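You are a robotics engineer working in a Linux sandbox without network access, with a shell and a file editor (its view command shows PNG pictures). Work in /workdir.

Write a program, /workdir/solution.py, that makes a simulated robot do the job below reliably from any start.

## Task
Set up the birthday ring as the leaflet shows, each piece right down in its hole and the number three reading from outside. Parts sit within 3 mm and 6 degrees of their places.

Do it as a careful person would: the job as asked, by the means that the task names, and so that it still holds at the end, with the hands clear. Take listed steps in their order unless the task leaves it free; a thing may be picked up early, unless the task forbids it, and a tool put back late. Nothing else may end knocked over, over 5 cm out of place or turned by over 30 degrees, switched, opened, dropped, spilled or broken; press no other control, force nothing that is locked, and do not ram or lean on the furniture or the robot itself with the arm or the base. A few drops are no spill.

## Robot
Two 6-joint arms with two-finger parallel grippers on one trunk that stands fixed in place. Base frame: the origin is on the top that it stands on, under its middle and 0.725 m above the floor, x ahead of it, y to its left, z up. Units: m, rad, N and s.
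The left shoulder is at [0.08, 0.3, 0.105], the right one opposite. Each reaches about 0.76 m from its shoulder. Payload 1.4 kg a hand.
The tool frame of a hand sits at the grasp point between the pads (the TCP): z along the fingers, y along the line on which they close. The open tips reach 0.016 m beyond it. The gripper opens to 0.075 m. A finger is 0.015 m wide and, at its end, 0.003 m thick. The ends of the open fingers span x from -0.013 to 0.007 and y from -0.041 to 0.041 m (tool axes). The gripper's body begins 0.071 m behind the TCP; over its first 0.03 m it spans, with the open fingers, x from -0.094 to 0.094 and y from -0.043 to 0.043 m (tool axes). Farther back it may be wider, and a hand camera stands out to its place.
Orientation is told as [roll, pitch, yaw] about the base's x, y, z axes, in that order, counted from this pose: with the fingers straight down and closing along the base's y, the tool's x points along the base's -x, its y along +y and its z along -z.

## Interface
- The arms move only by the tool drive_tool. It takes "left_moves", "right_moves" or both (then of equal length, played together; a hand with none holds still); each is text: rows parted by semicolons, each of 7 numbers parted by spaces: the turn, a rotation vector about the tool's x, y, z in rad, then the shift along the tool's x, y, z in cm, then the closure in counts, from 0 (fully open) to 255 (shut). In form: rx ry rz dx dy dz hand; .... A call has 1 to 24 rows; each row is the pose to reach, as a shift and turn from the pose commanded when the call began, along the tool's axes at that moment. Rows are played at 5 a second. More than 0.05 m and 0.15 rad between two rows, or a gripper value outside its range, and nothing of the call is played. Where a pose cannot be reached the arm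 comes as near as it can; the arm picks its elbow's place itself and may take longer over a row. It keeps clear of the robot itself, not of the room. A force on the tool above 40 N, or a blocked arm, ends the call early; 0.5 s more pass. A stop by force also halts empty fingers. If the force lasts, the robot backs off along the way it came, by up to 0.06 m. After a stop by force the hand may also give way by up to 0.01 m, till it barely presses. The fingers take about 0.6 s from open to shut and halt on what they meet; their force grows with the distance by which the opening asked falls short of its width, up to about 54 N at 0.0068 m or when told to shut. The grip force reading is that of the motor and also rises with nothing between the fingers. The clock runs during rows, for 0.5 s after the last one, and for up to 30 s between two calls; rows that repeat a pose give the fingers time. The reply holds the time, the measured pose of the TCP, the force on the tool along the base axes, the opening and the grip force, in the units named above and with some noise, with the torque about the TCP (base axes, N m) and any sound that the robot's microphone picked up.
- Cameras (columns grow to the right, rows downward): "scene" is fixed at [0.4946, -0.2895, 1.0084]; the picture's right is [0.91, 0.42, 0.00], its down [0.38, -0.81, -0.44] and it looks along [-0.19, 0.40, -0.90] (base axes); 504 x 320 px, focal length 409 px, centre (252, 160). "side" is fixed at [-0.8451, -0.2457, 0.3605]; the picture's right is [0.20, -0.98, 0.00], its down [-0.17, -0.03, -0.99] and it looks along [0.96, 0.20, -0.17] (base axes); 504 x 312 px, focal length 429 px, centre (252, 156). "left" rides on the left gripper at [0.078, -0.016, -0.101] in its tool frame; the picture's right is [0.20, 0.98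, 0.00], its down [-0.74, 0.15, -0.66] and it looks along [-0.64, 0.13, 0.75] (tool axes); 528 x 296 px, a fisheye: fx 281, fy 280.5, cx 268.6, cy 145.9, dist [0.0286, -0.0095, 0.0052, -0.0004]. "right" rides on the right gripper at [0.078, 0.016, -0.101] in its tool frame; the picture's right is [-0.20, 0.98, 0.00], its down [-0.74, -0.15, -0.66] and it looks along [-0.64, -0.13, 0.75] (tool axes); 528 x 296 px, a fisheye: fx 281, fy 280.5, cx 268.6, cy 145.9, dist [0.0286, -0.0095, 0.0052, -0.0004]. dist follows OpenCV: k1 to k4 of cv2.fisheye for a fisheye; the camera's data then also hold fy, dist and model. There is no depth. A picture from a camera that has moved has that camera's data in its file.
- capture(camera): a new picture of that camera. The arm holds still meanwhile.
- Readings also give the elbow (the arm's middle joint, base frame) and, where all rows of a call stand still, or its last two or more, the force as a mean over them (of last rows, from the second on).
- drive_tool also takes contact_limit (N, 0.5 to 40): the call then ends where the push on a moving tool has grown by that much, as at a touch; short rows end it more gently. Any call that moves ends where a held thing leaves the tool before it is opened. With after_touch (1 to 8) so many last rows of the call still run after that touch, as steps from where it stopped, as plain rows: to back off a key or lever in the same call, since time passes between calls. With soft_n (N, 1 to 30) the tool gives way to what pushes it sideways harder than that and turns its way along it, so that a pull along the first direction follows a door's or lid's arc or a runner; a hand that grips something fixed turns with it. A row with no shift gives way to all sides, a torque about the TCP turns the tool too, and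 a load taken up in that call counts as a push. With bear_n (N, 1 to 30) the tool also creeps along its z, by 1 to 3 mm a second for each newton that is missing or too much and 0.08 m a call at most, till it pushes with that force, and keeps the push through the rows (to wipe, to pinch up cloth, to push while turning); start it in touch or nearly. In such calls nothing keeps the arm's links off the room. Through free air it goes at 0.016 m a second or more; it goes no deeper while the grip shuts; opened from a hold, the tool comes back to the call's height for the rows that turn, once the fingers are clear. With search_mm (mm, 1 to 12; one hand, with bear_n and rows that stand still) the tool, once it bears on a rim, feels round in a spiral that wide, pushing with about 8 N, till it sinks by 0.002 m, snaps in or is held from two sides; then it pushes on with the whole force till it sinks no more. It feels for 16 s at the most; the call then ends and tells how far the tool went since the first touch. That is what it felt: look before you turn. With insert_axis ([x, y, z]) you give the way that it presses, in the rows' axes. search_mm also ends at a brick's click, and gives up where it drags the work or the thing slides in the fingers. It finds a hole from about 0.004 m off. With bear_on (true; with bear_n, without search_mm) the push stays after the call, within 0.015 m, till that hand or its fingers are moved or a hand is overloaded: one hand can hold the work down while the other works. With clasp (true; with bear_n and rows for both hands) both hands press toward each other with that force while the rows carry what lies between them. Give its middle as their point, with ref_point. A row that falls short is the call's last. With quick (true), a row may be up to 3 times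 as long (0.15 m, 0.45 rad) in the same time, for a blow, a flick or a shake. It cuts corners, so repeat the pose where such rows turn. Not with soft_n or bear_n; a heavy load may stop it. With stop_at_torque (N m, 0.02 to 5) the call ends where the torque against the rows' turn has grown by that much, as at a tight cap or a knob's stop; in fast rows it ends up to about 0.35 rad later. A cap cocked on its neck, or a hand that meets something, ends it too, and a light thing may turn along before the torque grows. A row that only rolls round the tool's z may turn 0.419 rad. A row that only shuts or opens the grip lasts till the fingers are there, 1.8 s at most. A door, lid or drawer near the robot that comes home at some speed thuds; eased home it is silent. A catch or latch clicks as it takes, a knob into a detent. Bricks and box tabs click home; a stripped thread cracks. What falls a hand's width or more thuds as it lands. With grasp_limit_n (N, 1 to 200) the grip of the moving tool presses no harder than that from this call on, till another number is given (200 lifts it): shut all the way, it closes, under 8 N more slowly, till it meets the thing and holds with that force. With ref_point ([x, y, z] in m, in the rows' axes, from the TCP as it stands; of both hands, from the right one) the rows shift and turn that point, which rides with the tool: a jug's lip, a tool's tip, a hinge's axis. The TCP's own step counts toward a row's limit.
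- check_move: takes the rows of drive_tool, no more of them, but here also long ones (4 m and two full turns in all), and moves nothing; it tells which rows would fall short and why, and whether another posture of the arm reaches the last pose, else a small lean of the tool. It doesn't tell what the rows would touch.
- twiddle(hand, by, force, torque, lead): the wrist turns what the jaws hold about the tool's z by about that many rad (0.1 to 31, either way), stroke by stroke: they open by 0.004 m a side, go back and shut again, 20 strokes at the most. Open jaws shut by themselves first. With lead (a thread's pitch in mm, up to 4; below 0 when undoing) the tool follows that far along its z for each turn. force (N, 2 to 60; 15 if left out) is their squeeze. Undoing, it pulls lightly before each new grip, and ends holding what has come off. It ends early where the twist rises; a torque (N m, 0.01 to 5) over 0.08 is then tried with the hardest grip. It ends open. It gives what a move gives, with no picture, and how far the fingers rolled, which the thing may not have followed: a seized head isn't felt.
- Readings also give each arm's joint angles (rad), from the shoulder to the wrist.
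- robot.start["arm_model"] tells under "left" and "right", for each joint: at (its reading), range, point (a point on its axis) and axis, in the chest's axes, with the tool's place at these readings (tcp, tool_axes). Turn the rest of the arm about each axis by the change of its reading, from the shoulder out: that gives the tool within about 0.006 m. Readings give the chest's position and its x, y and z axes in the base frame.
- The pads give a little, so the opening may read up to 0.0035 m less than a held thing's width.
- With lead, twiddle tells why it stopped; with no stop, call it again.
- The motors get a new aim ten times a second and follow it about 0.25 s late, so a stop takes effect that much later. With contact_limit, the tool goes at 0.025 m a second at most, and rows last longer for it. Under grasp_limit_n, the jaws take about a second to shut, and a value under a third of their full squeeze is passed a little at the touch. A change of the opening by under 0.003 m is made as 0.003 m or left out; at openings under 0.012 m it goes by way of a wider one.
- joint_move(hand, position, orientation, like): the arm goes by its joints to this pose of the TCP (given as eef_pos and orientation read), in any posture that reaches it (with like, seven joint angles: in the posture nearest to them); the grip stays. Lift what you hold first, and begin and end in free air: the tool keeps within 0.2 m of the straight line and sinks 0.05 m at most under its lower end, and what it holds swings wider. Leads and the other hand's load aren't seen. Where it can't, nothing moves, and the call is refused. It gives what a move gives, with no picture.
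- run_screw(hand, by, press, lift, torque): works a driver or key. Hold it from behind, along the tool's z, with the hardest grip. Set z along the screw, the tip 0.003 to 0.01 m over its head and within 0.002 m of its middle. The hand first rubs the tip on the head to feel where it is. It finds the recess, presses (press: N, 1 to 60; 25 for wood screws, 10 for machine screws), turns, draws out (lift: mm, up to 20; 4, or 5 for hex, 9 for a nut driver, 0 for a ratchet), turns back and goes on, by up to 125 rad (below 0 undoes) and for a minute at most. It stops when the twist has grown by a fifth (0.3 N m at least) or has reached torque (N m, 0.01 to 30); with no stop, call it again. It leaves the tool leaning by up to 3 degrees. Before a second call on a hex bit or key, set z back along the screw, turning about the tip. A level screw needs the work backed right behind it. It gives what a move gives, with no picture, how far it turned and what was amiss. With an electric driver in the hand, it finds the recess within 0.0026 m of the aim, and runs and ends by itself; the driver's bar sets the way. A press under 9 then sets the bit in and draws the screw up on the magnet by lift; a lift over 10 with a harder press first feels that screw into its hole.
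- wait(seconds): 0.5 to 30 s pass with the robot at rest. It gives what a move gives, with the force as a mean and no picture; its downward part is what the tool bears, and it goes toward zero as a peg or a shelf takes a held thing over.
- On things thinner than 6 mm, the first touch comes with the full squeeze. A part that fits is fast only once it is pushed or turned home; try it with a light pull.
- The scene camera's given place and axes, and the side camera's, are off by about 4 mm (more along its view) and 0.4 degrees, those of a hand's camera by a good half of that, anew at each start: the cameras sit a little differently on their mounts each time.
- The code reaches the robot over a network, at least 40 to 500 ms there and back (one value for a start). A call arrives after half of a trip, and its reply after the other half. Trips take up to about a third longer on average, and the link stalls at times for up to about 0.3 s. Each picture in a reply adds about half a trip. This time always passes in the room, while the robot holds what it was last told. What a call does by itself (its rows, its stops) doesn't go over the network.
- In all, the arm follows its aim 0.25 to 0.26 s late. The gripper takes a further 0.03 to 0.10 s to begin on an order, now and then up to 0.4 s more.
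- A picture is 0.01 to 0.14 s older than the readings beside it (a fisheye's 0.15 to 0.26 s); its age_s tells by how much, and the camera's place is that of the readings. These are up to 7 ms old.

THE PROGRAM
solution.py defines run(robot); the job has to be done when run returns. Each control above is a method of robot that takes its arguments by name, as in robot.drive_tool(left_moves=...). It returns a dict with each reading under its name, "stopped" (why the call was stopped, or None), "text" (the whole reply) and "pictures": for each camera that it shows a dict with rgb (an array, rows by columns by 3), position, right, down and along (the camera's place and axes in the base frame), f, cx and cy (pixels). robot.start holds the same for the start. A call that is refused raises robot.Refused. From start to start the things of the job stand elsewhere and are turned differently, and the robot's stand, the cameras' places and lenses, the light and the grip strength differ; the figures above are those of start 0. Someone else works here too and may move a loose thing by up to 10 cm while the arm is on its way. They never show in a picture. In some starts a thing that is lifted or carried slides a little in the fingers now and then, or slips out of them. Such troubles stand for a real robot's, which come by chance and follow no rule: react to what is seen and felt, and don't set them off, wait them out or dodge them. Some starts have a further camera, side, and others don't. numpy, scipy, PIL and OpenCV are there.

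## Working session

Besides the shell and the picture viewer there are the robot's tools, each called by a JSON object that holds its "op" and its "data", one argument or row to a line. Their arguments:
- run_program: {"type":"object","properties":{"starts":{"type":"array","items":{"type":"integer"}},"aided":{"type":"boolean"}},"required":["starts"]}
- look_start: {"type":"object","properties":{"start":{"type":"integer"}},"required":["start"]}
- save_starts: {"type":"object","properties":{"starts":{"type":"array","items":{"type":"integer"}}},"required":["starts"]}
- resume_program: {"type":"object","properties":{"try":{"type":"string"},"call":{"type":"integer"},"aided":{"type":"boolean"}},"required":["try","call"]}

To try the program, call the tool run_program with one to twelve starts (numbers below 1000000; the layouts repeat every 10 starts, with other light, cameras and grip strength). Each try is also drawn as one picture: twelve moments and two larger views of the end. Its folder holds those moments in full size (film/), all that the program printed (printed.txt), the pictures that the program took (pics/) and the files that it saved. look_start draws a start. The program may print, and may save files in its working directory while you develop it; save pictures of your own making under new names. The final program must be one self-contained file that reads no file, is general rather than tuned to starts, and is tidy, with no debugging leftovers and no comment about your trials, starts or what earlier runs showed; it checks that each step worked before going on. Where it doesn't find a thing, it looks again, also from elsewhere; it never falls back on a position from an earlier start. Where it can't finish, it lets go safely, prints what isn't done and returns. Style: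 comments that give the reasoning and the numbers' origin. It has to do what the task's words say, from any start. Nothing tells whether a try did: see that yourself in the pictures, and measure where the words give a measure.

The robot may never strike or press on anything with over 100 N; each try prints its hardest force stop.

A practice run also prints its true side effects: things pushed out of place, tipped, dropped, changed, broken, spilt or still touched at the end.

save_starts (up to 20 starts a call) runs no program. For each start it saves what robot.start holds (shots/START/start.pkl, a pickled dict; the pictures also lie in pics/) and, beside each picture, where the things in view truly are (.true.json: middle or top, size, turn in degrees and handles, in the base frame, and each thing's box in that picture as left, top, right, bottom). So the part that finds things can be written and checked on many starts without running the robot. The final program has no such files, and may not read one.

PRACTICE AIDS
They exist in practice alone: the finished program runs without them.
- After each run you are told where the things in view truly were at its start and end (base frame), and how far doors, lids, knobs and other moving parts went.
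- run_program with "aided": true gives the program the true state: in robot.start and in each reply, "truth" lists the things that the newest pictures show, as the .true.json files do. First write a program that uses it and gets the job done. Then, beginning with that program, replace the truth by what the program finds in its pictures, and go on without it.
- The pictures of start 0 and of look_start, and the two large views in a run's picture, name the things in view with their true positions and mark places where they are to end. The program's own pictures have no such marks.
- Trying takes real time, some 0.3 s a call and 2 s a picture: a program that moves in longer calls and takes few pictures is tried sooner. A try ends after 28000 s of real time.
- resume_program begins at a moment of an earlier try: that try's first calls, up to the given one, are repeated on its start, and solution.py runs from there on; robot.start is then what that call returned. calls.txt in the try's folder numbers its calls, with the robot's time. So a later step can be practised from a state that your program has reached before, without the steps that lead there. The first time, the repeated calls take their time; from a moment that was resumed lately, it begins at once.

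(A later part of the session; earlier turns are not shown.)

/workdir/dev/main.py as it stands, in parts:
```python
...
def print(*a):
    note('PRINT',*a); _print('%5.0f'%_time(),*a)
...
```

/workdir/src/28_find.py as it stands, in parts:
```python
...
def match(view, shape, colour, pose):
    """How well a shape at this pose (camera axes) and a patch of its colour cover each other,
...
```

```bash
cd /workdir && cat > dev/exp.py <<'E'
import glob,re,sys
for f in sorted(glob.glob(f'runs/{sys.argv[1]}*/notes.txt')):
    print(f); row='';kind=''
    for l in open(f):
        w=l.split(); v=[float(x) for x in re.findall(r'-?\d+\.?\d*(?:e-?\d+)?',l)]
        if len(w)<2: continue
        m=re.match(r'\s*\d+ pick (\D+) ',l)
        if m: kind=m.group(1).split()[-1][:4]
        if w[1]=='ring' and v[0]>40 and max(abs(v[2]),abs(v[3]))>5: row+=' RING %.0f %.0f %.0f'%(v[2],v[3],v[7])
        if w[1]=='held' and abs(v[6])>4: row+=' <piv %.0f>'%v[6]
        if w[1]=='place':
            if row: print(row)
            row='%4d %s t%2.0f/%2.0f'%(v[0],kind,v[-2],v[-1])
        if w[1]=='aim': row+=' A%4.1f %2.0f'%tuple(v[1:3])
        if w[1]=='pressed': row+=' P%4.1f %4.1f %4.1f'%tuple(v[1:4])
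        if w[1]=='twisted' and row: row+='|%4.1f %4.1f %5.1f'%tuple(v[1:4])
        if w[1]=='seat' and row and ' S' not in row: row+=' S%.2f %.1f'%(v[1],v[4])
        if w[1] in('PRINT',): row+=' '+l.strip()[10:50]
    print(row)
E
python3 dev/exp.py 023 | cut -c1-175 | grep -v -E "^ *[0-9]+ [a-z]+ t../.. P.* S0\.[5-9]. -?[01]\..$"
```

```text
runs/023_start134/notes.txt
  59 hold t14/ 1 A 5.0  0 P 5.8 -0.8 -1.3| 5.3 -0.4  -1.5| 4.6  0.3  -1.7| 6.7 -0.3  -4.6
 150 hold t14/26 A 0.8 -3 P 2.5 -4.0  0.3| 6.1 -3.8   0.4| 5.9 -2.0   0.9| 6.0 -4.0  -2.0 <piv 13>
 241 hold t14/27 A 5.0  0 P 4.0 -0.4 -1.1| 2.2 -0.6  -4.5| 2.3  0.0  -9.7| 1.7 -0.1 -15.7 S0.76 0.2
 300 tree t14/ 1 A-1.8  0 P 0.1 -0.5 -1.7| 0.1 -0.0  -3.3|-1.4  0.2 -10.0|-0.3 -0.5 -13.7 S0.96 0.7
 358 toad t14/27 A 0.8  3 P 3.6  2.6  1.2|11.0  1.8   1.4|11.1  1.0   1.9|16.1  1.7  -3.4 <piv 23>
 394 toad t36/24 P-0.0 -0.1 -1.2|-4.2  1.7  -4.5|-5.3  1.7  -8.0|-8.6  0.7 -12.3 S0.71 3.6
 452 thre t14/ 1 A 0.8 -3 P 0.3 -2.6 -0.1|-0.4 -1.4  -1.0|-1.6  0.1  -4.1|-0.8  0.1  -9.9|-1.0  1.2 -15.3 S0.90 -0.3|-0.1  0.2 -16.5
 558 cand t14/ 1 A 5.0  0 P 7.7  0.7 -1.4| 7.3  0.9  -2.0| 5.4  0.7  -2.2| 5.8  0.9  -5.7|-25.8  0.9 -23.7 S0.58 7.6 Trouble: the red candle is not in its ho Trouble: no red c
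runs/023_start60/notes.txt
  54 hold t15/ 2 A 0.8  3 P 2.0  3.6  0.4| 1.9  2.1  -0.2| 1.5  1.3  -0.1| 2.3  1.8  -4.1
  88 hold t16/29 A 5.0  0 P 3.6  1.5 -0.9| 2.7 -0.3  -4.4| 2.5  1.2  -8.3| 1.9  1.0 -15.4 S0.63 -0.4
 153 hold t14/27 A 0.8  3 P 0.1  3.5  0.8| 2.1  3.4   0.3| 1.6 -0.3  -3.3| 0.1  2.6 -10.4|-0.3  1.7 -14.9 S0.64 -0.1
 216 hold t14/27 A-1.8  0 P-1.1  1.4  0.7|-0.4  1.3   0.8| 0.9  0.1  -2.5| 0.3  1.3  -9.4|-0.2  1.1 -14.7 S0.79 0.7
 282 tree t13/26 A 5.0  0 P 4.3  0.7  0.1| 4.6  0.3  -0.0| 4.4 -0.3   0.1| 4.9  0.9  -0.6
 317 tree t13/26 A 0.8  3 P 2.0  1.5  0.6| 1.0  0.7  -3.4| 0.4  0.9  -9.0|-0.4  0.8 -13.3 S0.95 0.7
 377 toad t12/26 A-1.8  0 P-2.5  0.4  1.1|-1.8 -0.9   0.8|-0.8  0.0   0.8| 1.1 -0.6  -8.6| 0.9 -1.2 -14.5 S0.97 0.4
 445 thre t14/27 A 0.8  3 P-0.0  2.4  0.1|-0.7  2.4  -0.1| 0.5  1.9  -0.6|-0.0  2.1  -4.1
 488 thre t12/ 1 A 5.0  0 P 6.2  1.4 -0.1| 5.7  0.4  -0.7| 4.6 -0.4  -0.7| 7.2  1.7  -4.7
 532 thre t13/26 P 1.3 -2.3 -0.2| 0.1 -2.3  -0.3| 0.2 -1.8  -0.1| 1.4 -1.6  -4.3
 652 cand t15/28 A 5.0  0 P 5.5 -0.3 -0.3| 5.5  0.6  -1.0| 4.2 -0.5  -0.7| 3.5  1.8  -9.5| 1.3  1.5 -24.9 S0.92 -0.9 <piv -7>
 716 cand t12/25 A 5.0  0 P 6.1  0.3  1.2| 7.9 -0.6   1.1| 8.4  0.1   1.2| 9.3 -0.9  -0.3
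 758 cand t12/25 A-1.8  0 P-1.6 -0.0 -2.9|-2.3 -0.6  -5.4|-0.2 -0.3  -9.3|-2.1 -0.4 -22.8 S0.95 0.3
 823 cand t13/ 0 A-1.8  0 P-0.7 -1.1 -2.1|-3.0 -0.8  -4.2|-1.4 -0.3  -9.3|-1.3 -0.6 -24.7 S0.98 0.6 The birthday ring is set up.
runs/023_start62/notes.txt
  66 hold t15/ 2 A 0.8  3 P 1.8  3.3  0.3| 1.6  2.9  -0.2|-2.4 -0.7  -4.0|-2.7  1.5  -9.6|-2.4  0.8 -15.5 S0.56 -0.6
 130 hold t15/28 A 0.8  3 P 1.9  2.5  1.0| 3.5  3.9   0.7| 2.7  1.4   1.5| 3.4  2.6  -0.8 <piv 5>
 234 hold t15/28 A-1.8  0 P-1.0  0.8 -0.0| 0.5  1.6   0.1| 1.8 -0.5   0.2| 4.5  1.5  -6.8| 2.8 -0.2 -11.8 Trouble: the hand's camera does not find Trouble: the hand's camera d
 310 hold t15/ 2 Not done (hole 0 is the front one): cand
runs/023_start64/notes.txt
  55 hold t14/ 1 A 5.0  0 P 5.4  0.1 -0.3| 5.2 -0.1  -1.1| 4.2  0.5  -1.1|-9.2 -1.1  -5.9 <piv 38>
  89 hold t51/38 Trouble: the arm can't get there
 105 hold t52/39 Trouble: the arm can't get there
 121 hold t52/39 Trouble: the arm can't get there
 137 hold t52/39 Trouble: the arm can't get there
 154 hold t52/40 Trouble: the arm can't get there
 170 hold t53/40 Trouble: the arm can't get there Giving up: 6 attempts have failed
 183 hold t53/40 Not done (hole 0 is the front one): cand
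runs/023_start65/notes.txt
  61 hold t15/28 A 5.0  0 P 3.8 -0.6 -1.3| 3.5  0.5  -1.9| 1.1 -0.9  -3.4| 1.9 -0.1  -9.3| 1.0 -0.1 -15.6 S0.63 -0.0
 125 hold t15/28 A 0.8 -3 P 1.5 -3.3  0.4| 4.5 -1.8  -0.1| 4.7 -0.2   0.6| 4.6 -2.1  -1.5 <piv 10>
 224 hold t14/27 A-1.8  0 P 0.6  0.6  0.8| 1.6  0.5   0.7| 1.6  0.4   1.0| 2.0  0.2  -7.4| 0.0  0.5 -14.7 S0.73 1.1
 286 tree t13/26 A 0.8  3 P 0.4  2.2  0.9| 2.4  1.2   0.0|-0.3 -1.0  -3.0|-0.1  0.1  -9.6|-0.9 -1.2 -13.9 S0.96 0.7
 347 toad t13/26 A 5.0  0 P 3.7  0.5 -1.2| 2.5 -0.0  -4.9| 2.0 -0.1  -9.7| 0.8 -0.6 -14.6 S0.91 0.3
 408 thre t15/ 2 A 5.0  0 P 4.9  1.1 -0.2| 2.9  0.6  -1.5|-0.9  0.1  -2.5|-0.0  0.9 -10.3|-2.1  0.7 -14.5 S1.00 0.5
 481 cand t14/27 A 5.0  0 P 5.7 -1.0 -0.7| 5.4 -1.2  -1.7| 4.3  0.4  -1.7| 4.5 -1.3  -3.2
 580 cand t25/12 A 5.0  0 P 5.5 -0.0  1.6| 0.3  0.1  -3.3| 2.8  0.6  -9.8| 1.4  1.3 -23.3 S0.94 1.9
 640 cand t19/32 A-1.8  0 P-1.6 -1.0  0.4|-0.8 -0.5  -3.2| 0.4 -1.1 -10.0|-0.2 -1.0 -24.8 S0.99 0.2 The birthday ring is set up.
runs/023_start66/notes.txt
  60 hold t15/ 2 A 5.0  0 P 5.3  0.1 -0.9| 4.7 -0.2  -1.2|-0.7  0.3  -3.3| 0.2 -0.3 -10.6| 0.8 -0.6 -15.2 S0.69 -0.0
 117 hold t15/28 A 0.8  3 P 3.3  4.7  0.2| 7.3  3.3  -0.4| 7.3  1.5   0.4| 6.6  2.7  -1.9 <piv 14>
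 150 hold t29/16 A 0.8 -3 P 2.7 -3.6 -0.5| 1.1 -3.2  -1.4|-0.7 -0.8  -4.9|-1.0 -2.5  -9.0|-1.2 -0.4 -15.6 S0.73 -0.4
 206 hold t14/ 1 A 0.8 -3 P 2.4 -3.9 -0.1| 2.3 -3.8  -0.3| 1.4 -0.0  -1.4|-1.2 -1.0  -9.5|-0.6  1.0 -15.6 S0.79 0.3
 265 tree t13/26 A-1.8  0 P 1.4  1.5  1.5| 4.0  1.4   1.1| 4.0  0.0   1.9| 7.5  0.2  -5.6 RING 37 -35 11 <piv -21>
 353 toad t12/ 1 A-1.8  0 P-0.6 -0.0 -3.1|-1.9 -0.0  -3.6|-2.7 -0.9 -10.3|-2.1 -0.5 -15.1 S0.87 0.1
 419 thre t14/27 A 5.0  0 P 2.8 -0.2 -2.9| 1.7 -0.1  -4.3| 2.0  1.3  -8.9| 0.3  1.0 -16.8 S0.90 -0.1
 486 cand t20/ 7 A-1.8  0 P-2.0 -1.1 -1.9|-2.9  0.2  -6.4|-2.5  0.4 -10.2|-1.1 -0.6 -25.7 S0.91 -1.0
 543 cand t15/ 2 A 0.8  3 P 2.9  2.3 -0.4| 1.3  1.9  -1.0|-1.5 -0.8  -2.3|-0.2  0.1 -10.7|-0.1 -2.1 -25.5 S0.93 -1.5
 607 cand t14/28 A 0.8 -3 P 0.9 -1.6  0.8| 3.0 -1.4  -0.1|-1.1  2.5  -1.2| 1.7  0.9  -9.1|-0.1  1.5 -24.9 S1.00 -1.2 The birthday ring is set up.
```

```bash
cd /workdir && wc -l src/*.py && cat src/50_job.py
```

```text
   15 src/00_doc.py
  225 src/10_base.py
   60 src/20_ring.py
  102 src/25_shapes.py
   36 src/26_kinds.py
   90 src/27_fit.py
  127 src/28_find.py
   49 src/30_hand.py
  262 src/40_arm.py
  101 src/45_plan.py
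  691 src/50_job.py
 1758 total


# ---------------------------------------------------------------- what is where

# How well a piece's pose is known before a fit (m, rad), where it stands loose.
STANDING = spread(0.008, 0.008, 0.004, deg(1.5), deg(1.5), deg(15))
SIGHTED = spread(0.003, 0.003, 0.0015, deg(1.5), deg(1.5), deg(10))


def seat(kind, hole):
    """Where a piece belongs, in the ring's frame."""
    depth = HOLE_DEPTH + (CUP_DEPTH - HOLDER.height if kind.is_candle else 0)
    return hole_frame(hole) @ upright(-depth * UP, np.pi / 2)


def amiss(off):
    """How much of the 3 mm in height and 6 degrees in turn that the task allows a piece uses up."""
    return np.inf if off is None else max(off[2] / 0.003, abs(off[5]) / deg(6))


def apart(first, second):
    """The level distance between two places."""
    return np.linalg.norm((first - second)[:2])


class Table:
    """What the cameras have shown of the things on the table."""

    def __init__(self, arms):
        self.arms = arms
        self.ring = self.leaflet = None
        self.done = []              # the steps (kind, hole) whose piece is in the ring
        self.loose = []             # (kind, pose) of the other pieces, as a hand camera last saw them

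    def mouth(self, kind, hole):
        """The opening that takes a piece: a hole of the ring, or the cup of the holder in it."""
        return self.ring @ hole_frame(hole) @ frame((HOLDER.height - HOLE_DEPTH) * kind.is_candle * UP)

    def seats(self):
        return [(kind, seat(kind, hole)) for kind, hole in self.done]

    def seated(self):
        return [(kind, self.ring @ pose) for kind, pose in self.seats()]

    def empty_holes(self):
        return sorted(set(range(6)) - {hole for _, hole in self.done})

    def obstacles(self, working, but=None):
        """Everything that a hand has to keep clear of, but for what stands at one place."""
        clouds = [apply(pose, kind.skin) for kind, pose in self.loose + self.seated()
                  if but is None or apart(pose[:3, 3], but) > 0.015]
        clouds += [MAST] + [ARM_FOOT + arm.base for arm in self.arms]
        clouds += [apply(arm.pose(), arm.skin(FULL_OPENING)) for arm in self.arms if arm is not working]
        if self.leaflet is not None:
            clouds.append(apply(self.leaflet, on_leaflet(np.r_[-0.55:0.55:45j], np.r_[0:1:30j])))
        return cKDTree(np.vstack(clouds))

    def in_range(self, place):
        """Could a piece be here? What shows on or behind the leaflet is print, and with its fingers
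        down a hand gets about 0.62 m from its arm's foot."""
        if self.leaflet is not None:
            across, behind, _ = apply(inv(self.leaflet), place)
            if abs(across) < 0.3 + behind and behind > -0.01:
                return False
        return place[0] > -0.1 and any(0.1 < arm.distance(place) < 0.62 for arm in self.arms)

    def unhidden(self, view, things, place=None):
        """The part of a picture that neither the hand nor these things hide; with a place, only
        those that stand before it count."""
        free, eye = view.free.copy(), view.pose[:3, 3]
        for kind, pose in things:
            if place is None or (apart(pose[:3, 3], eye) < apart(place, eye) and apart(pose[:3, 3], place) > 0.015):
                free &= ~kind.seated.mask(view, inv(view.pose) @ pose, 3)
        return free

    def fit_ring(self, view, guess):
        """The ring's pose in the camera's axes, its information, and the share of the outline in
        view that lies on edges. The pale rims are faint in places, so the figures and holders
        count as part of the ring; the candles don't, for they may lean."""
        prior = pose = inv(view.pose) @ guess
        seated = [(kind, guess @ place) for kind, place in self.seats()]
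        free = self.unhidden(view, seated)
        pieces = [(kind, place, self.unhidden(view, seated, apply(guess, place[:3, 3])))
                  for kind, place in self.seats() if not kind.is_candle]
        for reach in (8, 5, 3, 2, 2) if view.fisheye else (3, 2, 2):
            outlines = [ring_edges(view, pose, self.empty_holes(), free, reach)]
            for kind, place, in_view in pieces:
                points, *rest = shape_edges(view, kind.seated, kind.colour, pose @ place, in_view, reach, spacing=3)
                outlines.append((apply(place, points), *rest))
            points, edges, normals, found = (np.concatenate(part) for part in zip(*outlines))
            if found.sum() < 40:
                return prior, np.zeros((6, 6)), 0.0
            pose, information, miss = fit_to_edges(view, pose, points[found], edges[found], normals[found],
                                                   prior, spread(*[0.02] * 3, *[0.06] * 3), max(0.3, reach / 5))
        return pose, information, np.sum(np.abs(miss) < 0.8) / len(points)

    def find_ring(self, view, around, reach):
        """The fit of the ring in a picture, or None. A true one has over half its outline on
        edges, other round things a third."""
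        yaw = 0.0 if self.ring is None else bearing(self.ring[:, 0])
        for centre in ring_centres(view, around, reach):
            # The holes keep their numbers unless the ring has been moved and its pieces say otherwise.
            moved = self.done and apart(centre, self.ring[:3, 3]) > 0.02
            guess, score = ring_turn(view, upright(centre, yaw), np.pi if moved else np.pi / 6,
                                     self.empty_holes(), self.seats())
            fit = self.fit_ring(view, guess)
            if score > 0.3 and fit[2] > 0.55:
                return fit
        return None

    def candidates(self, view, kind):
        """(match, pose) of what looks like a loose piece of this kind, the best first."""
        def wanted(place):
            return (self.in_range(place) and apart(place, view.pose[:3, 3]) < (0.4 if view.fisheye else np.inf)
                    and all(apart(place, pose[:3, 3]) > 0.025 for other, pose in self.seated()
                            if other.colour == kind.colour))

        return [entry for entry in sightings(view, kind, wanted)[:6] if entry[0] > 0.7 * kind.least_match]

    def take_stock(self, view):
        """Note the loose pieces that a hand's picture shows, and give them."""
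        seen, to_camera = [], inv(view.pose)
        for kind in dict(step for step in STEPS if step not in self.done):
            for _, pose in self.candidates(view, kind):
                local, _, share = fit_shape(view, kind.waiting, kind.colour, to_camera @ pose, STANDING, view.free)
                pose = view.pose @ local
                # True pieces have 0.7 of their outline and more on edges, look-alikes under 0.6.
                if (share > 0.66 and match(view, kind.waiting, kind.colour, local) > kind.least_match
                        and all(apart(pose[:3, 3], place[:3, 3]) > 0.02 for other, place in seen if other is kind)):
                    seen.append((kind, pose))

        def still_there(kind, pose):
            if any(other is kind and apart(pose[:3, 3], place[:3, 3]) < 0.025 for other, place in seen):
                return False
            hidden = view.shows(view.project(apply(pose, kind.waiting.core))).mean() < 0.8
            nearby = to_camera @ grid(pose, span(0.012, 0.004), span(0.012, 0.004))
            return hidden or colour_cover(view, kind.waiting, kind.colour, nearby, view.free).max() > 0.15

        self.loose = seen + [entry for entry in self.loose if still_there(*entry)]
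        return seen

    def off_seat(self, view, ring, kind, hole, least_in_view=0.6):
        """How a piece lies off its seat (six numbers), or None where the picture doesn't show it.
        The ring's pose is in the camera's axes."""
        right = ring @ seat(kind, hole)
        free = self.unhidden(view, self.seated(), (view.pose @ right)[:3, 3])
        if view.shows(view.pixel(apply(right, kind.seated.core)), free).mean() < least_in_view:
            return None
        # It may stand higher in its hole, and the three may face any way. Edge on, the three looks
        # much like its mirror image, so facing out and facing in get a fit each.
        starts = [right]
        facings = [[0]] if kind.is_round else deg([np.r_[-90:90:10], np.r_[90:270:10]])
        for yaws, rise in product(facings, (0, 0.004, 0.008, 0.012)):
            guesses = np.array([right @ upright(rise * UP, yaw) for yaw in yaws])
            starts.append(guesses[np.argmax(colour_cover(view, kind.seated, kind.colour, guesses, free))])
        stiffness = spread(0.001, 0.001, 0.005, deg(2), deg(2), deg(10))
        fits = [fit_shape(view, kind.seated, kind.colour, start, stiffness, free, slide=4) for start in starts]
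        # Shares scatter by some hundredths, so another pose than the right one has to fit clearly better.
        other = max(fits[1:], key=lambda fit: fit[2])
        local, _, share = other if other[2] > fits[0][2] + 0.09 else fits[0]
        off = gap(right, local)
        off[5] *= not kind.is_round
        note("seat", kind.name, round(share, 2), off[:3] * 1e3, np.degrees(off[3:]))
        # An empty hole puts under 0.3 of the outline on edges, a piece in it over 0.55.
        return off if share > 0.48 else None


# ---------------------------------------------------------------- the job

# A seated candle with its wick is the tallest thing on the table, 0.115 m. The arm sags up to 1 cm.
CARRY_HEIGHT = 0.135
# Where the foot is aimed, try by try, from the middle of the hole (mm, toward its high side and across).
AIMS = [(0.8, 0), (0.8, 0), (0.8, -1.2), (0.8, 1.2), (2, 0), (-0.4, 0), (2, -1.2), (2, 1.2)]
TWIST = deg(3.5)            # to and fro: past the wrist's friction, yet within the three's 6 degrees
WELL_SEATED = 0.62          # share of the tolerances; the rest is for the camera's error
ATTEMPTS = 6


class Job:
    def __init__(self, robot):
        self.robot = robot
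        self.arms = [Arm(robot, side) for side in ("left", "right")]
        self.table = Table(self.arms)
        self.arm = None                         # the one that works
        self.checked = []                       # the steps that have been seen to be right
        self.placing = 0                        # counts up whenever the ring has moved
        self.kind = self.hole = None            # the step in hand
        self.held = None                        # its piece's pose in the tool's axes, while gripped
        self.mouth = self.turn = self.spin = None       # where and how it goes in: see plan_place

    # ---- getting about

    def travel(self, goal, opening=None):
        hang = FINGERTIP[2] + (0 if self.held is None else self.kind.tip)
        closure = None if opening is None else closure_for(opening)
        self.arm.move(*self.arm.route(goal, CARRY_HEIGHT + hang), rest=2, closure=closure)

    def go_look(self, place, **wish):
        """Take the hand's camera to where it sees a place; false if there is no such pose."""
        hand = self.arm.skin(FULL_OPENING)
        if self.held is not None:
            hand = np.vstack([hand, apply(self.held, self.kind.skin)])
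        pose = viewpoint(self.arm, hand, place, self.table.obstacles(self.arm), **wish)
        if pose is None:
            return False
        try:
            self.travel(pose, FULL_OPENING if self.held is None else None)
        except OutOfReach:
            return False
        return True

    def park(self, arm):
        """Draw an arm in and swing it to its own side."""
        outward = np.sign(arm.base[1]) * deg(35)
        goal = hand_pose(arm.base + 0.26 * heading(outward) + 0.19 * UP, outward, deg(15))
        arm.move(*arm.route(goal, goal[2, 3]))

    def use_arm(self, *places):
        """Work with the arm that is nearer to these places. A change costs a calibration, so keep
        the same one while it has 5 cm of reach to spare."""
        def stretch(arm):
            return max(arm.distance(place) for place in places)

        if self.arm is None or stretch(self.arm) > 0.57:
            self.arm = min(self.arms, key=stretch)
        for arm in self.arms:
            if arm is not self.arm and any(apart(arm.pose()[:3, 3], place) < 0.2 for place in places):
                self.park(arm)
        if not self.arm.is_calibrated():
            self.calibrate()

    def calibrate(self):
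        """The fingers tell where the camera sits. Four sights of the ring, from postures as unlike
        as may be, tell the joints' errors."""
        for turn, tilt in ((0, 15), (-60, 5), (50, 15), (0, 0)):
            self.view_ring(turn=deg(turn), tilt=deg(tilt))

    # ---- looking

    def look(self):
        view = self.arm.look()
        view.past_fingers = view.free
        if self.held is not None:
            view.free = view.free & ~self.kind.shape.mask(view, inv(self.arm.mount) @ self.held, 3)
        return view

    def scene(self):
        return View(self.robot.capture(camera="scene")["pictures"]["scene"])

    def ring_from_afar(self):
        """Find the ring with the scene camera; if an arm hides it, with the arms out of the way."""
        table = self.table
        for arm in [None] + sorted(self.arms, key=lambda arm: arm is not self.arm):
            if arm:
                self.park(arm)
            view = self.scene()
            fit = table.find_ring(view, [0.3, 0], 0.6)
            if fit:
                # That camera judges distance poorly; the table's level gives it better.
                middle = view.on_level(view.pixel(apply(fit[0], RING_TOP * UP)), RING_TOP)
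                table.ring = upright(middle * [1, 1, 0], bearing((view.pose @ fit[0])[:, 0]))
                if table.leaflet is None:
                    table.leaflet = find_leaflet(view, table.ring)
                self.placing += 1
                return
        raise Trouble("the ring is not to be seen")

    def view_ring(self, turn=0.0, tilt=deg(5)):
        """Look at the whole ring with the working hand, and learn from it. Gives the picture
        and the ring's pose in its camera's axes."""
        table = self.table
        for aside in deg([0, 40, -40]):
            if self.go_look(table.ring[:3, 3], turn=turn + aside, tilt=tilt):
                view = self.look()
                fit = table.find_ring(view, table.ring[:3, 3], 0.13)
                if fit:
                    moved = gap(table.ring, view.pose @ fit[0])
                    note("ring", round(fit[2], 2), moved[:3] * 1e3, np.degrees(moved[3:]))
                    # A calibrated arm sees it within 4 mm of where it was, any arm within 35.
                    limit = 0.004 if self.arm.is_calibrated() else 0.035
                    self.placing += np.linalg.norm(moved[:2]) > limit or abs(moved[5]) > limit / RING_OUTER
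< truncated lines 295-405 >
...h:.4f} m")
        held[1, 3] -= apply(held, kind.tip * UP)[1]          # the fingers have centred it
        self.table.loose = [entry for entry in self.table.loose if apart(entry[1][:3, 3], piece[:3, 3]) > 0.02]
        self.held = held

    def steer(self, goal, carried, within):
        """Bring a frame that rides with the tool to the goal's origin, within so much along the
        goal's axes. Each move ends some tenths of a millimetre off, by chance, so small steps go
        on till one ends well."""
        for count in range(16):
            error = -(inv(goal) @ self.arm.pose() @ carried)[:3, 3]
            if np.all(np.abs(error) < np.multiply(within, 1 + count / 16)):
                break
            if np.linalg.norm(error) > 0.012 - 0.0005 * count:
                raise Trouble("something holds the hand back")
            self.arm.play([shifted(self.arm.command, goal[:3, :3] @ (0.6 * error).clip(-0.0008, 0.0008))])
        note("steer", count, -error * 1e3)

    def draw_out(self):
        """Lift straight out of a hole, in steps so that the tool's drift is taken back each time."""
        start = self.arm.pose()
        for height in (0.008, 0.016, 0.035):
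            self.arm.follow(shifted(start, height * UP), speed=0.1 if height < 0.02 else 0.2)

    def sight_held(self, view):
        """Measure how the piece lies in the fingers: it may have slid or turned between them."""
        kind, to_camera = self.kind, inv(self.arm.mount)
        if self.arm.opening() < kind.width / 2:
            raise Trouble(f"the {kind.name} has slipped out of the fingers")
        local, share = fit_held(view, kind, to_camera @ self.held, to_camera)
        note("held", round(share, 2), (moved := gap(self.held, self.arm.mount @ local))[:3] * 1e3, np.degrees(moved[3:]), self.arm.opening() * 1e3)
        if share < 0.5:
            raise Trouble(f"the {kind.name} is not in the fingers as it should be")
        self.held = self.arm.mount @ local
        view.free = view.past_fingers & ~kind.shape.mask(view, local, 3)

    # ---- putting it in

    def over(self, offset, angle=0.0, twist=0.0):
        """The tool's pose with the held piece's foot at this offset from the mouth."""
        return leaning(self.mouth, self.spin + twist, offset, angle) @ inv(self.held)

    def foot(self):
        return (inv(self.mouth) @ self.arm.pose() @ self.held)[:3, 3]

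    def aim_at(self, mouth):
        """Choose from which side the hand brings the held piece to a mouth."""
        plan = plan_place(self.arm, self.kind, self.held, mouth, self.table.obstacles(self.arm, but=mouth[:3, 3]))
        if plan is None:
            raise Trouble(f"the place for the {self.kind.name} is out of reach")
        self.turn, self.spin = plan[1]
        self.mouth = mouth @ upright([0, 0, 0], self.turn)
        note("place plan", plan[0], np.degrees([wrap(forward(self.over(UP * 0)) - self.arm.radial(mouth[:3, 3])), wrap(self.spin), np.arccos(-self.over(UP * 0)[2, 2]), np.arccos(-self.over(UP * 0, LEAN)[2, 2])]))

    def sight_mouth(self, view):
        """Measure the mouth in a close picture: from the ring, and for a candle from its holder."""
        guess = inv(view.pose) @ self.table.ring
        local, information, share = self.table.fit_ring(view, self.table.ring)
        known = spread(0.003, 0.003, 0.0015, deg(0.4), deg(0.4), deg(2))
        local = guess @ nudge(np.linalg.solve(information + known, information @ gap(guess, local)))
        mouth, cup_share = local @ hole_frame(self.hole), 1.0
        if self.kind.is_candle:
            stiffness = spread(0.0015, 0.0015, 0.0005, deg(1), deg(1), 0.01)
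            holder, _, cup_share = fit_shape(view, HOLDERS.seated, "yellow", mouth @ frame(-HOLE_DEPTH * UP),
                                             stiffness, view.free, slide=6)
            mouth = frame(apply(holder, HOLDER.height * UP), mouth[:3, :3])
        note("mouth", round(share, 2), round(cup_share, 2), gap(self.mouth, view.pose @ mouth)[:3] * 1e3, "foot", self.foot() * 1e3)
        if min(share, cup_share) < 0.45:
            raise Trouble("the hole is not where it was")
        self.mouth = view.pose @ mouth @ upright([0, 0, 0], self.turn)
        self.table.ring = view.pose @ local

    def hover(self, aim):
        """Bring the leaning foot to a millimetre over the mouth. The piece is measured while it is
        well clear, where the hole's dark edge can't be taken for its own."""
        arm, low = self.arm, self.kind.foot_radius * np.sin(LEAN)
        arm.move(self.over(aim + 0.03 * UP, LEAN), speed=0.5)
        arm.move(self.over(aim + 0.018 * UP, LEAN), speed=0.15, rest=2)
        view = self.look()
        self.sight_held(view)
        self.sight_mouth(view)
        for height in (0.008, 0.003):
            arm.follow(self.over(aim + (low + height) * UP, LEAN), speed=0.08)
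        self.sight_mouth(self.look())
        self.steer(self.mouth @ frame(aim + (low + 0.0012) * UP), self.held, [0.0005, 0.0004, 0.0008])

    def twisting(self, start, end, angles=(0, 0), rows=12):
        """Command the foot from one offset to another while the piece twists to and fro about its
        own axis: a sliding contact gives way to a small push where a resting one sticks."""
        shares = np.linspace(0, 1, rows)
        twists = np.r_[np.resize([TWIST, TWIST, -TWIST, -TWIST], rows - 1), 0]
        self.arm.trace([self.over(start + share * (end - start), np.interp(share, [0, 1], angles), twist)
                        for share, twist in zip(shares, twists)])
        note(" twisted", self.foot() * 1e3, self.arm.reading("ft_force"))

    def work_in(self, aim):
        """Set the foot's low edge in the hole, draw it against the wall there, which centres it,
        and bring the piece upright. The soft arm turns each millimetre beyond a touch into
        about 2 N. True if the foot has gone in."""
        self.arm.take_lead()
        start = self.foot()
        pressed = np.r_[start[:2], -0.003]
        self.arm.trace([self.over(start + share * (pressed - start), LEAN) for share in (0.3, 0.6, 1, 1)])
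        note(" pressed", self.foot() * 1e3)
        drawn = pressed + [-0.005, 0, -0.002]
        self.twisting(pressed, drawn, (LEAN, LEAN))
        if self.foot()[2] > -0.003:
            # Friction keeps it on the rim: pull the harder toward the middle the farther off it is.
            further = drawn - (2 * self.foot() * [1, 1, 0] + [0.001, 0, 0]).clip(-0.005, 0.005)
            self.twisting(drawn, further, (LEAN, LEAN))
            drawn = further
        self.twisting(drawn, pressed - aim + [-0.001, 0, -0.006], (LEAN, 0))
        # On the rim the arm's give alone reads up to 4.5 mm deep; in the hole the foot is at 6 and more.
        return self.foot()[2] < -0.0055 and np.linalg.norm(self.foot()[:2]) < 0.006

    def push_home(self):
        """Push on to 5 mm beyond the floor of the hole. True if the foot has come down on it."""
        self.twisting(self.foot(), -(self.kind.depth + 0.005) * UP, rows=9)
        return self.foot()[2] < 0.002 - self.kind.depth

    def ease(self):
        """Stop pressing."""
        self.arm.play([self.arm.read_pose()] * 2)

    def close_look(self, least_in_view=0.6):
        """How the piece in hand, or just let go, lies off its seat; None if it doesn't show there."""
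        view = self.look()
        ring = self.table.fit_ring(view, self.table.ring)[0]
        view.free = view.past_fingers
        return self.table.off_seat(view, ring, self.kind, self.hole, least_in_view)

    def shows_down(self):
        """A piece that turns or slides in the fingers feels the same as one that sinks, so a picture
        has to agree. The fingers hide most of a candle, but no turn passes for the 23 mm that it sinks."""
        if self.kind.is_candle:
            return True
        off = self.close_look(least_in_view=0.2)
        return off is not None and off[2] < 0.004          # so deep, it can't fall out when let go

    def insert(self):
        """Carry the held piece to its hole and put it in. A miss may turn the piece in the fingers
        or shift the ring, so each try begins with a new look at both and a new plan."""
        for along, across in AIMS:
            self.sight_held(self.view_ring()[0])
            self.aim_at(self.table.mouth(self.kind, self.hole))
            self.travel(self.over(0.035 * UP, LEAN))
            aim = np.array([along, across, 0]) / 1000
            self.hover(aim)
            felt_home = self.work_in(aim) and self.push_home()
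            self.ease()
            if felt_home and self.shows_down():
                return
            self.draw_out()
        raise Trouble(f"the {self.kind.name} does not go into its hole")

    def release(self):
        """Open a centimetre a side and rise till the fingertips are over the piece."""
        arm, kind = self.arm, self.kind
        self.held = None
        arm.grip(kind.width + 0.02)
        start = arm.pose()
        arm.follow(shifted(start, 0.015 * UP))
        arm.follow(arm.within_reach(shifted(start, max(0.04, kind.shape.height - kind.tip + 0.015) * UP)), speed=0.3)

    # ---- checking

    def inspect(self, steps):
        """How the pieces of these steps lie off their seats; None for one that isn't there.
        What one picture doesn't show well is looked at from other sides."""
        found = dict.fromkeys(steps)
        for turn in deg([0, 60, -60]):
            unseen = [step for step in steps if found[step] is None]
            if unseen:
                view, ring = self.view_ring(turn=turn)
                found.update({step: self.table.off_seat(view, ring, *step) for step in unseen})
        return found

    def mend(self, off):
        """Take hold of a piece that stands too high or faces wrongly, turn it and push it down."""
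        kind = self.kind
        piece = self.table.ring @ seat(kind, self.hole) @ nudge(off)
        obstacles = self.table.obstacles(self.arm, but=piece[:3, 3])
        # What the wrist can't turn at one go is left for the next grip.
        for twist, tilt in product(-off[5] * np.array([1, 0.5]), deg([15, 10, 25])):
            plan = plan_pick(self.arm, kind, piece, tilt, obstacles, self.hand_yaws(piece), twist)
            if plan:
                break
        else:
            raise Trouble(f"the {kind.name} can't be reached in its hole")
        self.take_hold(kind.seated, piece, plan[1], tilt)
        self.table.done.remove((kind, self.hole))
        self.mouth, self.spin = self.arm.pose() @ self.held @ frame((kind.depth - off[2]) * UP), 0.0
        self.arm.take_lead()
        foot = self.foot()
        self.arm.trace([self.over(foot, 0, share * twist) for share in np.linspace(0, 1, 3 + int(abs(twist) / deg(4)))])
        self.spin = twist
        self.push_home()
        self.ease()
        self.table.done.append((kind, self.hole))
        self.release()

    # ---- the steps

    def place(self, kind, hole):
        """Bring about one step, from wherever an earlier attempt has left it."""
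        table, step = self.table, (kind, hole)
        self.kind, self.hole = step
        if step not in table.done:
            if self.held is None:
                piece = self.find(kind)
                self.use_arm(piece[:3, 3], table.mouth(*step)[:3, 3])
                self.take_hold(kind.waiting, piece, *self.plan(piece))
                self.draw_out()
            self.insert()
            table.done.append(step)
            self.release()
            if amiss(self.close_look()) < WELL_SEATED:
                return
        for limit in (WELL_SEATED, WELL_SEATED, WELL_SEATED, 1):
            off = self.inspect([step])[step]
            if amiss(off) < limit:
                return
            if off is None:
                table.done.remove(step)
                raise Trouble(f"the {kind.name} is not in its hole")
            self.mend(off)
        raise Trouble(f"the {kind.name} does not sit as it should")

    def recover(self):
        """After trouble: stop pressing and rise, with the piece if it is still in the fingers."""
        if self.arm is None:
            return
        self.ease()
        if self.held is not None and self.arm.opening() < self.kind.width / 2:
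            # It may have stayed in its hole, so it counts as done till a look there says otherwise.
            self.table.done.append((self.kind, self.hole))
            self.held = None
        if self.held is None and self.arm.closure == closure_for(0):
            self.arm.grip(self.kind.width + 0.02)
        if self.arm.pose()[2, 3] < 0.1:
            self.draw_out()

    def attempt(self, task, *arguments):
        """Do a task. After trouble, a refused call or a fit that breaks down, get clear and begin
        it anew from what is then to be seen."""
        for count in range(ATTEMPTS):
            try:
                if count:
                    self.recover()
                return task(*arguments)
            except (Trouble, self.robot.Refused, np.linalg.LinAlgError, cv2.error) as trouble:
                print(f"Trouble: {trouble}")
        raise Trouble(f"{ATTEMPTS} attempts have failed")

    def get_ready(self):
        self.ring_from_afar()
        self.use_arm(self.table.ring[:3, 3])
        self.find_front()

    def work(self):
        self.attempt(self.get_ready)
        for step in STEPS:
            self.attempt(self.place, *step)
            self.checked.append(step)
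        # A later step may have disturbed an earlier one. A holder's seat shows in its candle's.
        found = self.attempt(self.inspect, [step for step in STEPS if step[0] is not HOLDERS])
        note("final", [round(amiss(off), 2) for off in found.values()])
        for step, off in found.items():
            if amiss(off) > WELL_SEATED:
                self.checked.remove(step)
                self.attempt(self.place, *step)
                self.checked.append(step)

    def set_down(self):
        """Stand the held piece on the bare table inside the ring."""
        mouth = shifted(self.table.ring, self.kind.depth * UP)
        self.aim_at(mouth)
        self.travel(self.over(0.015 * UP))
        self.arm.follow(self.over(-(self.kind.depth + 0.001) * UP))
        self.ease()
        self.release()

    def withdraw(self):
        """Leave the hands empty and clear of the work."""
        self.recover()
        if self.held is not None:
            self.set_down()
        if self.arm is not None:
            self.park(self.arm)


def run(robot):
    job = Job(robot)
    for task in (job.work, lambda: job.attempt(job.withdraw)):
        try:
            task()
        except Trouble as trouble:
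            print(f"Giving up: {trouble}")
    undone = [f"{kind.name} in hole {hole}" for kind, hole in STEPS if (kind, hole) not in job.checked]
    print("Not done (hole 0 is the front one): " + ", ".join(undone) if undone else "The birthday ring is set up.")
```

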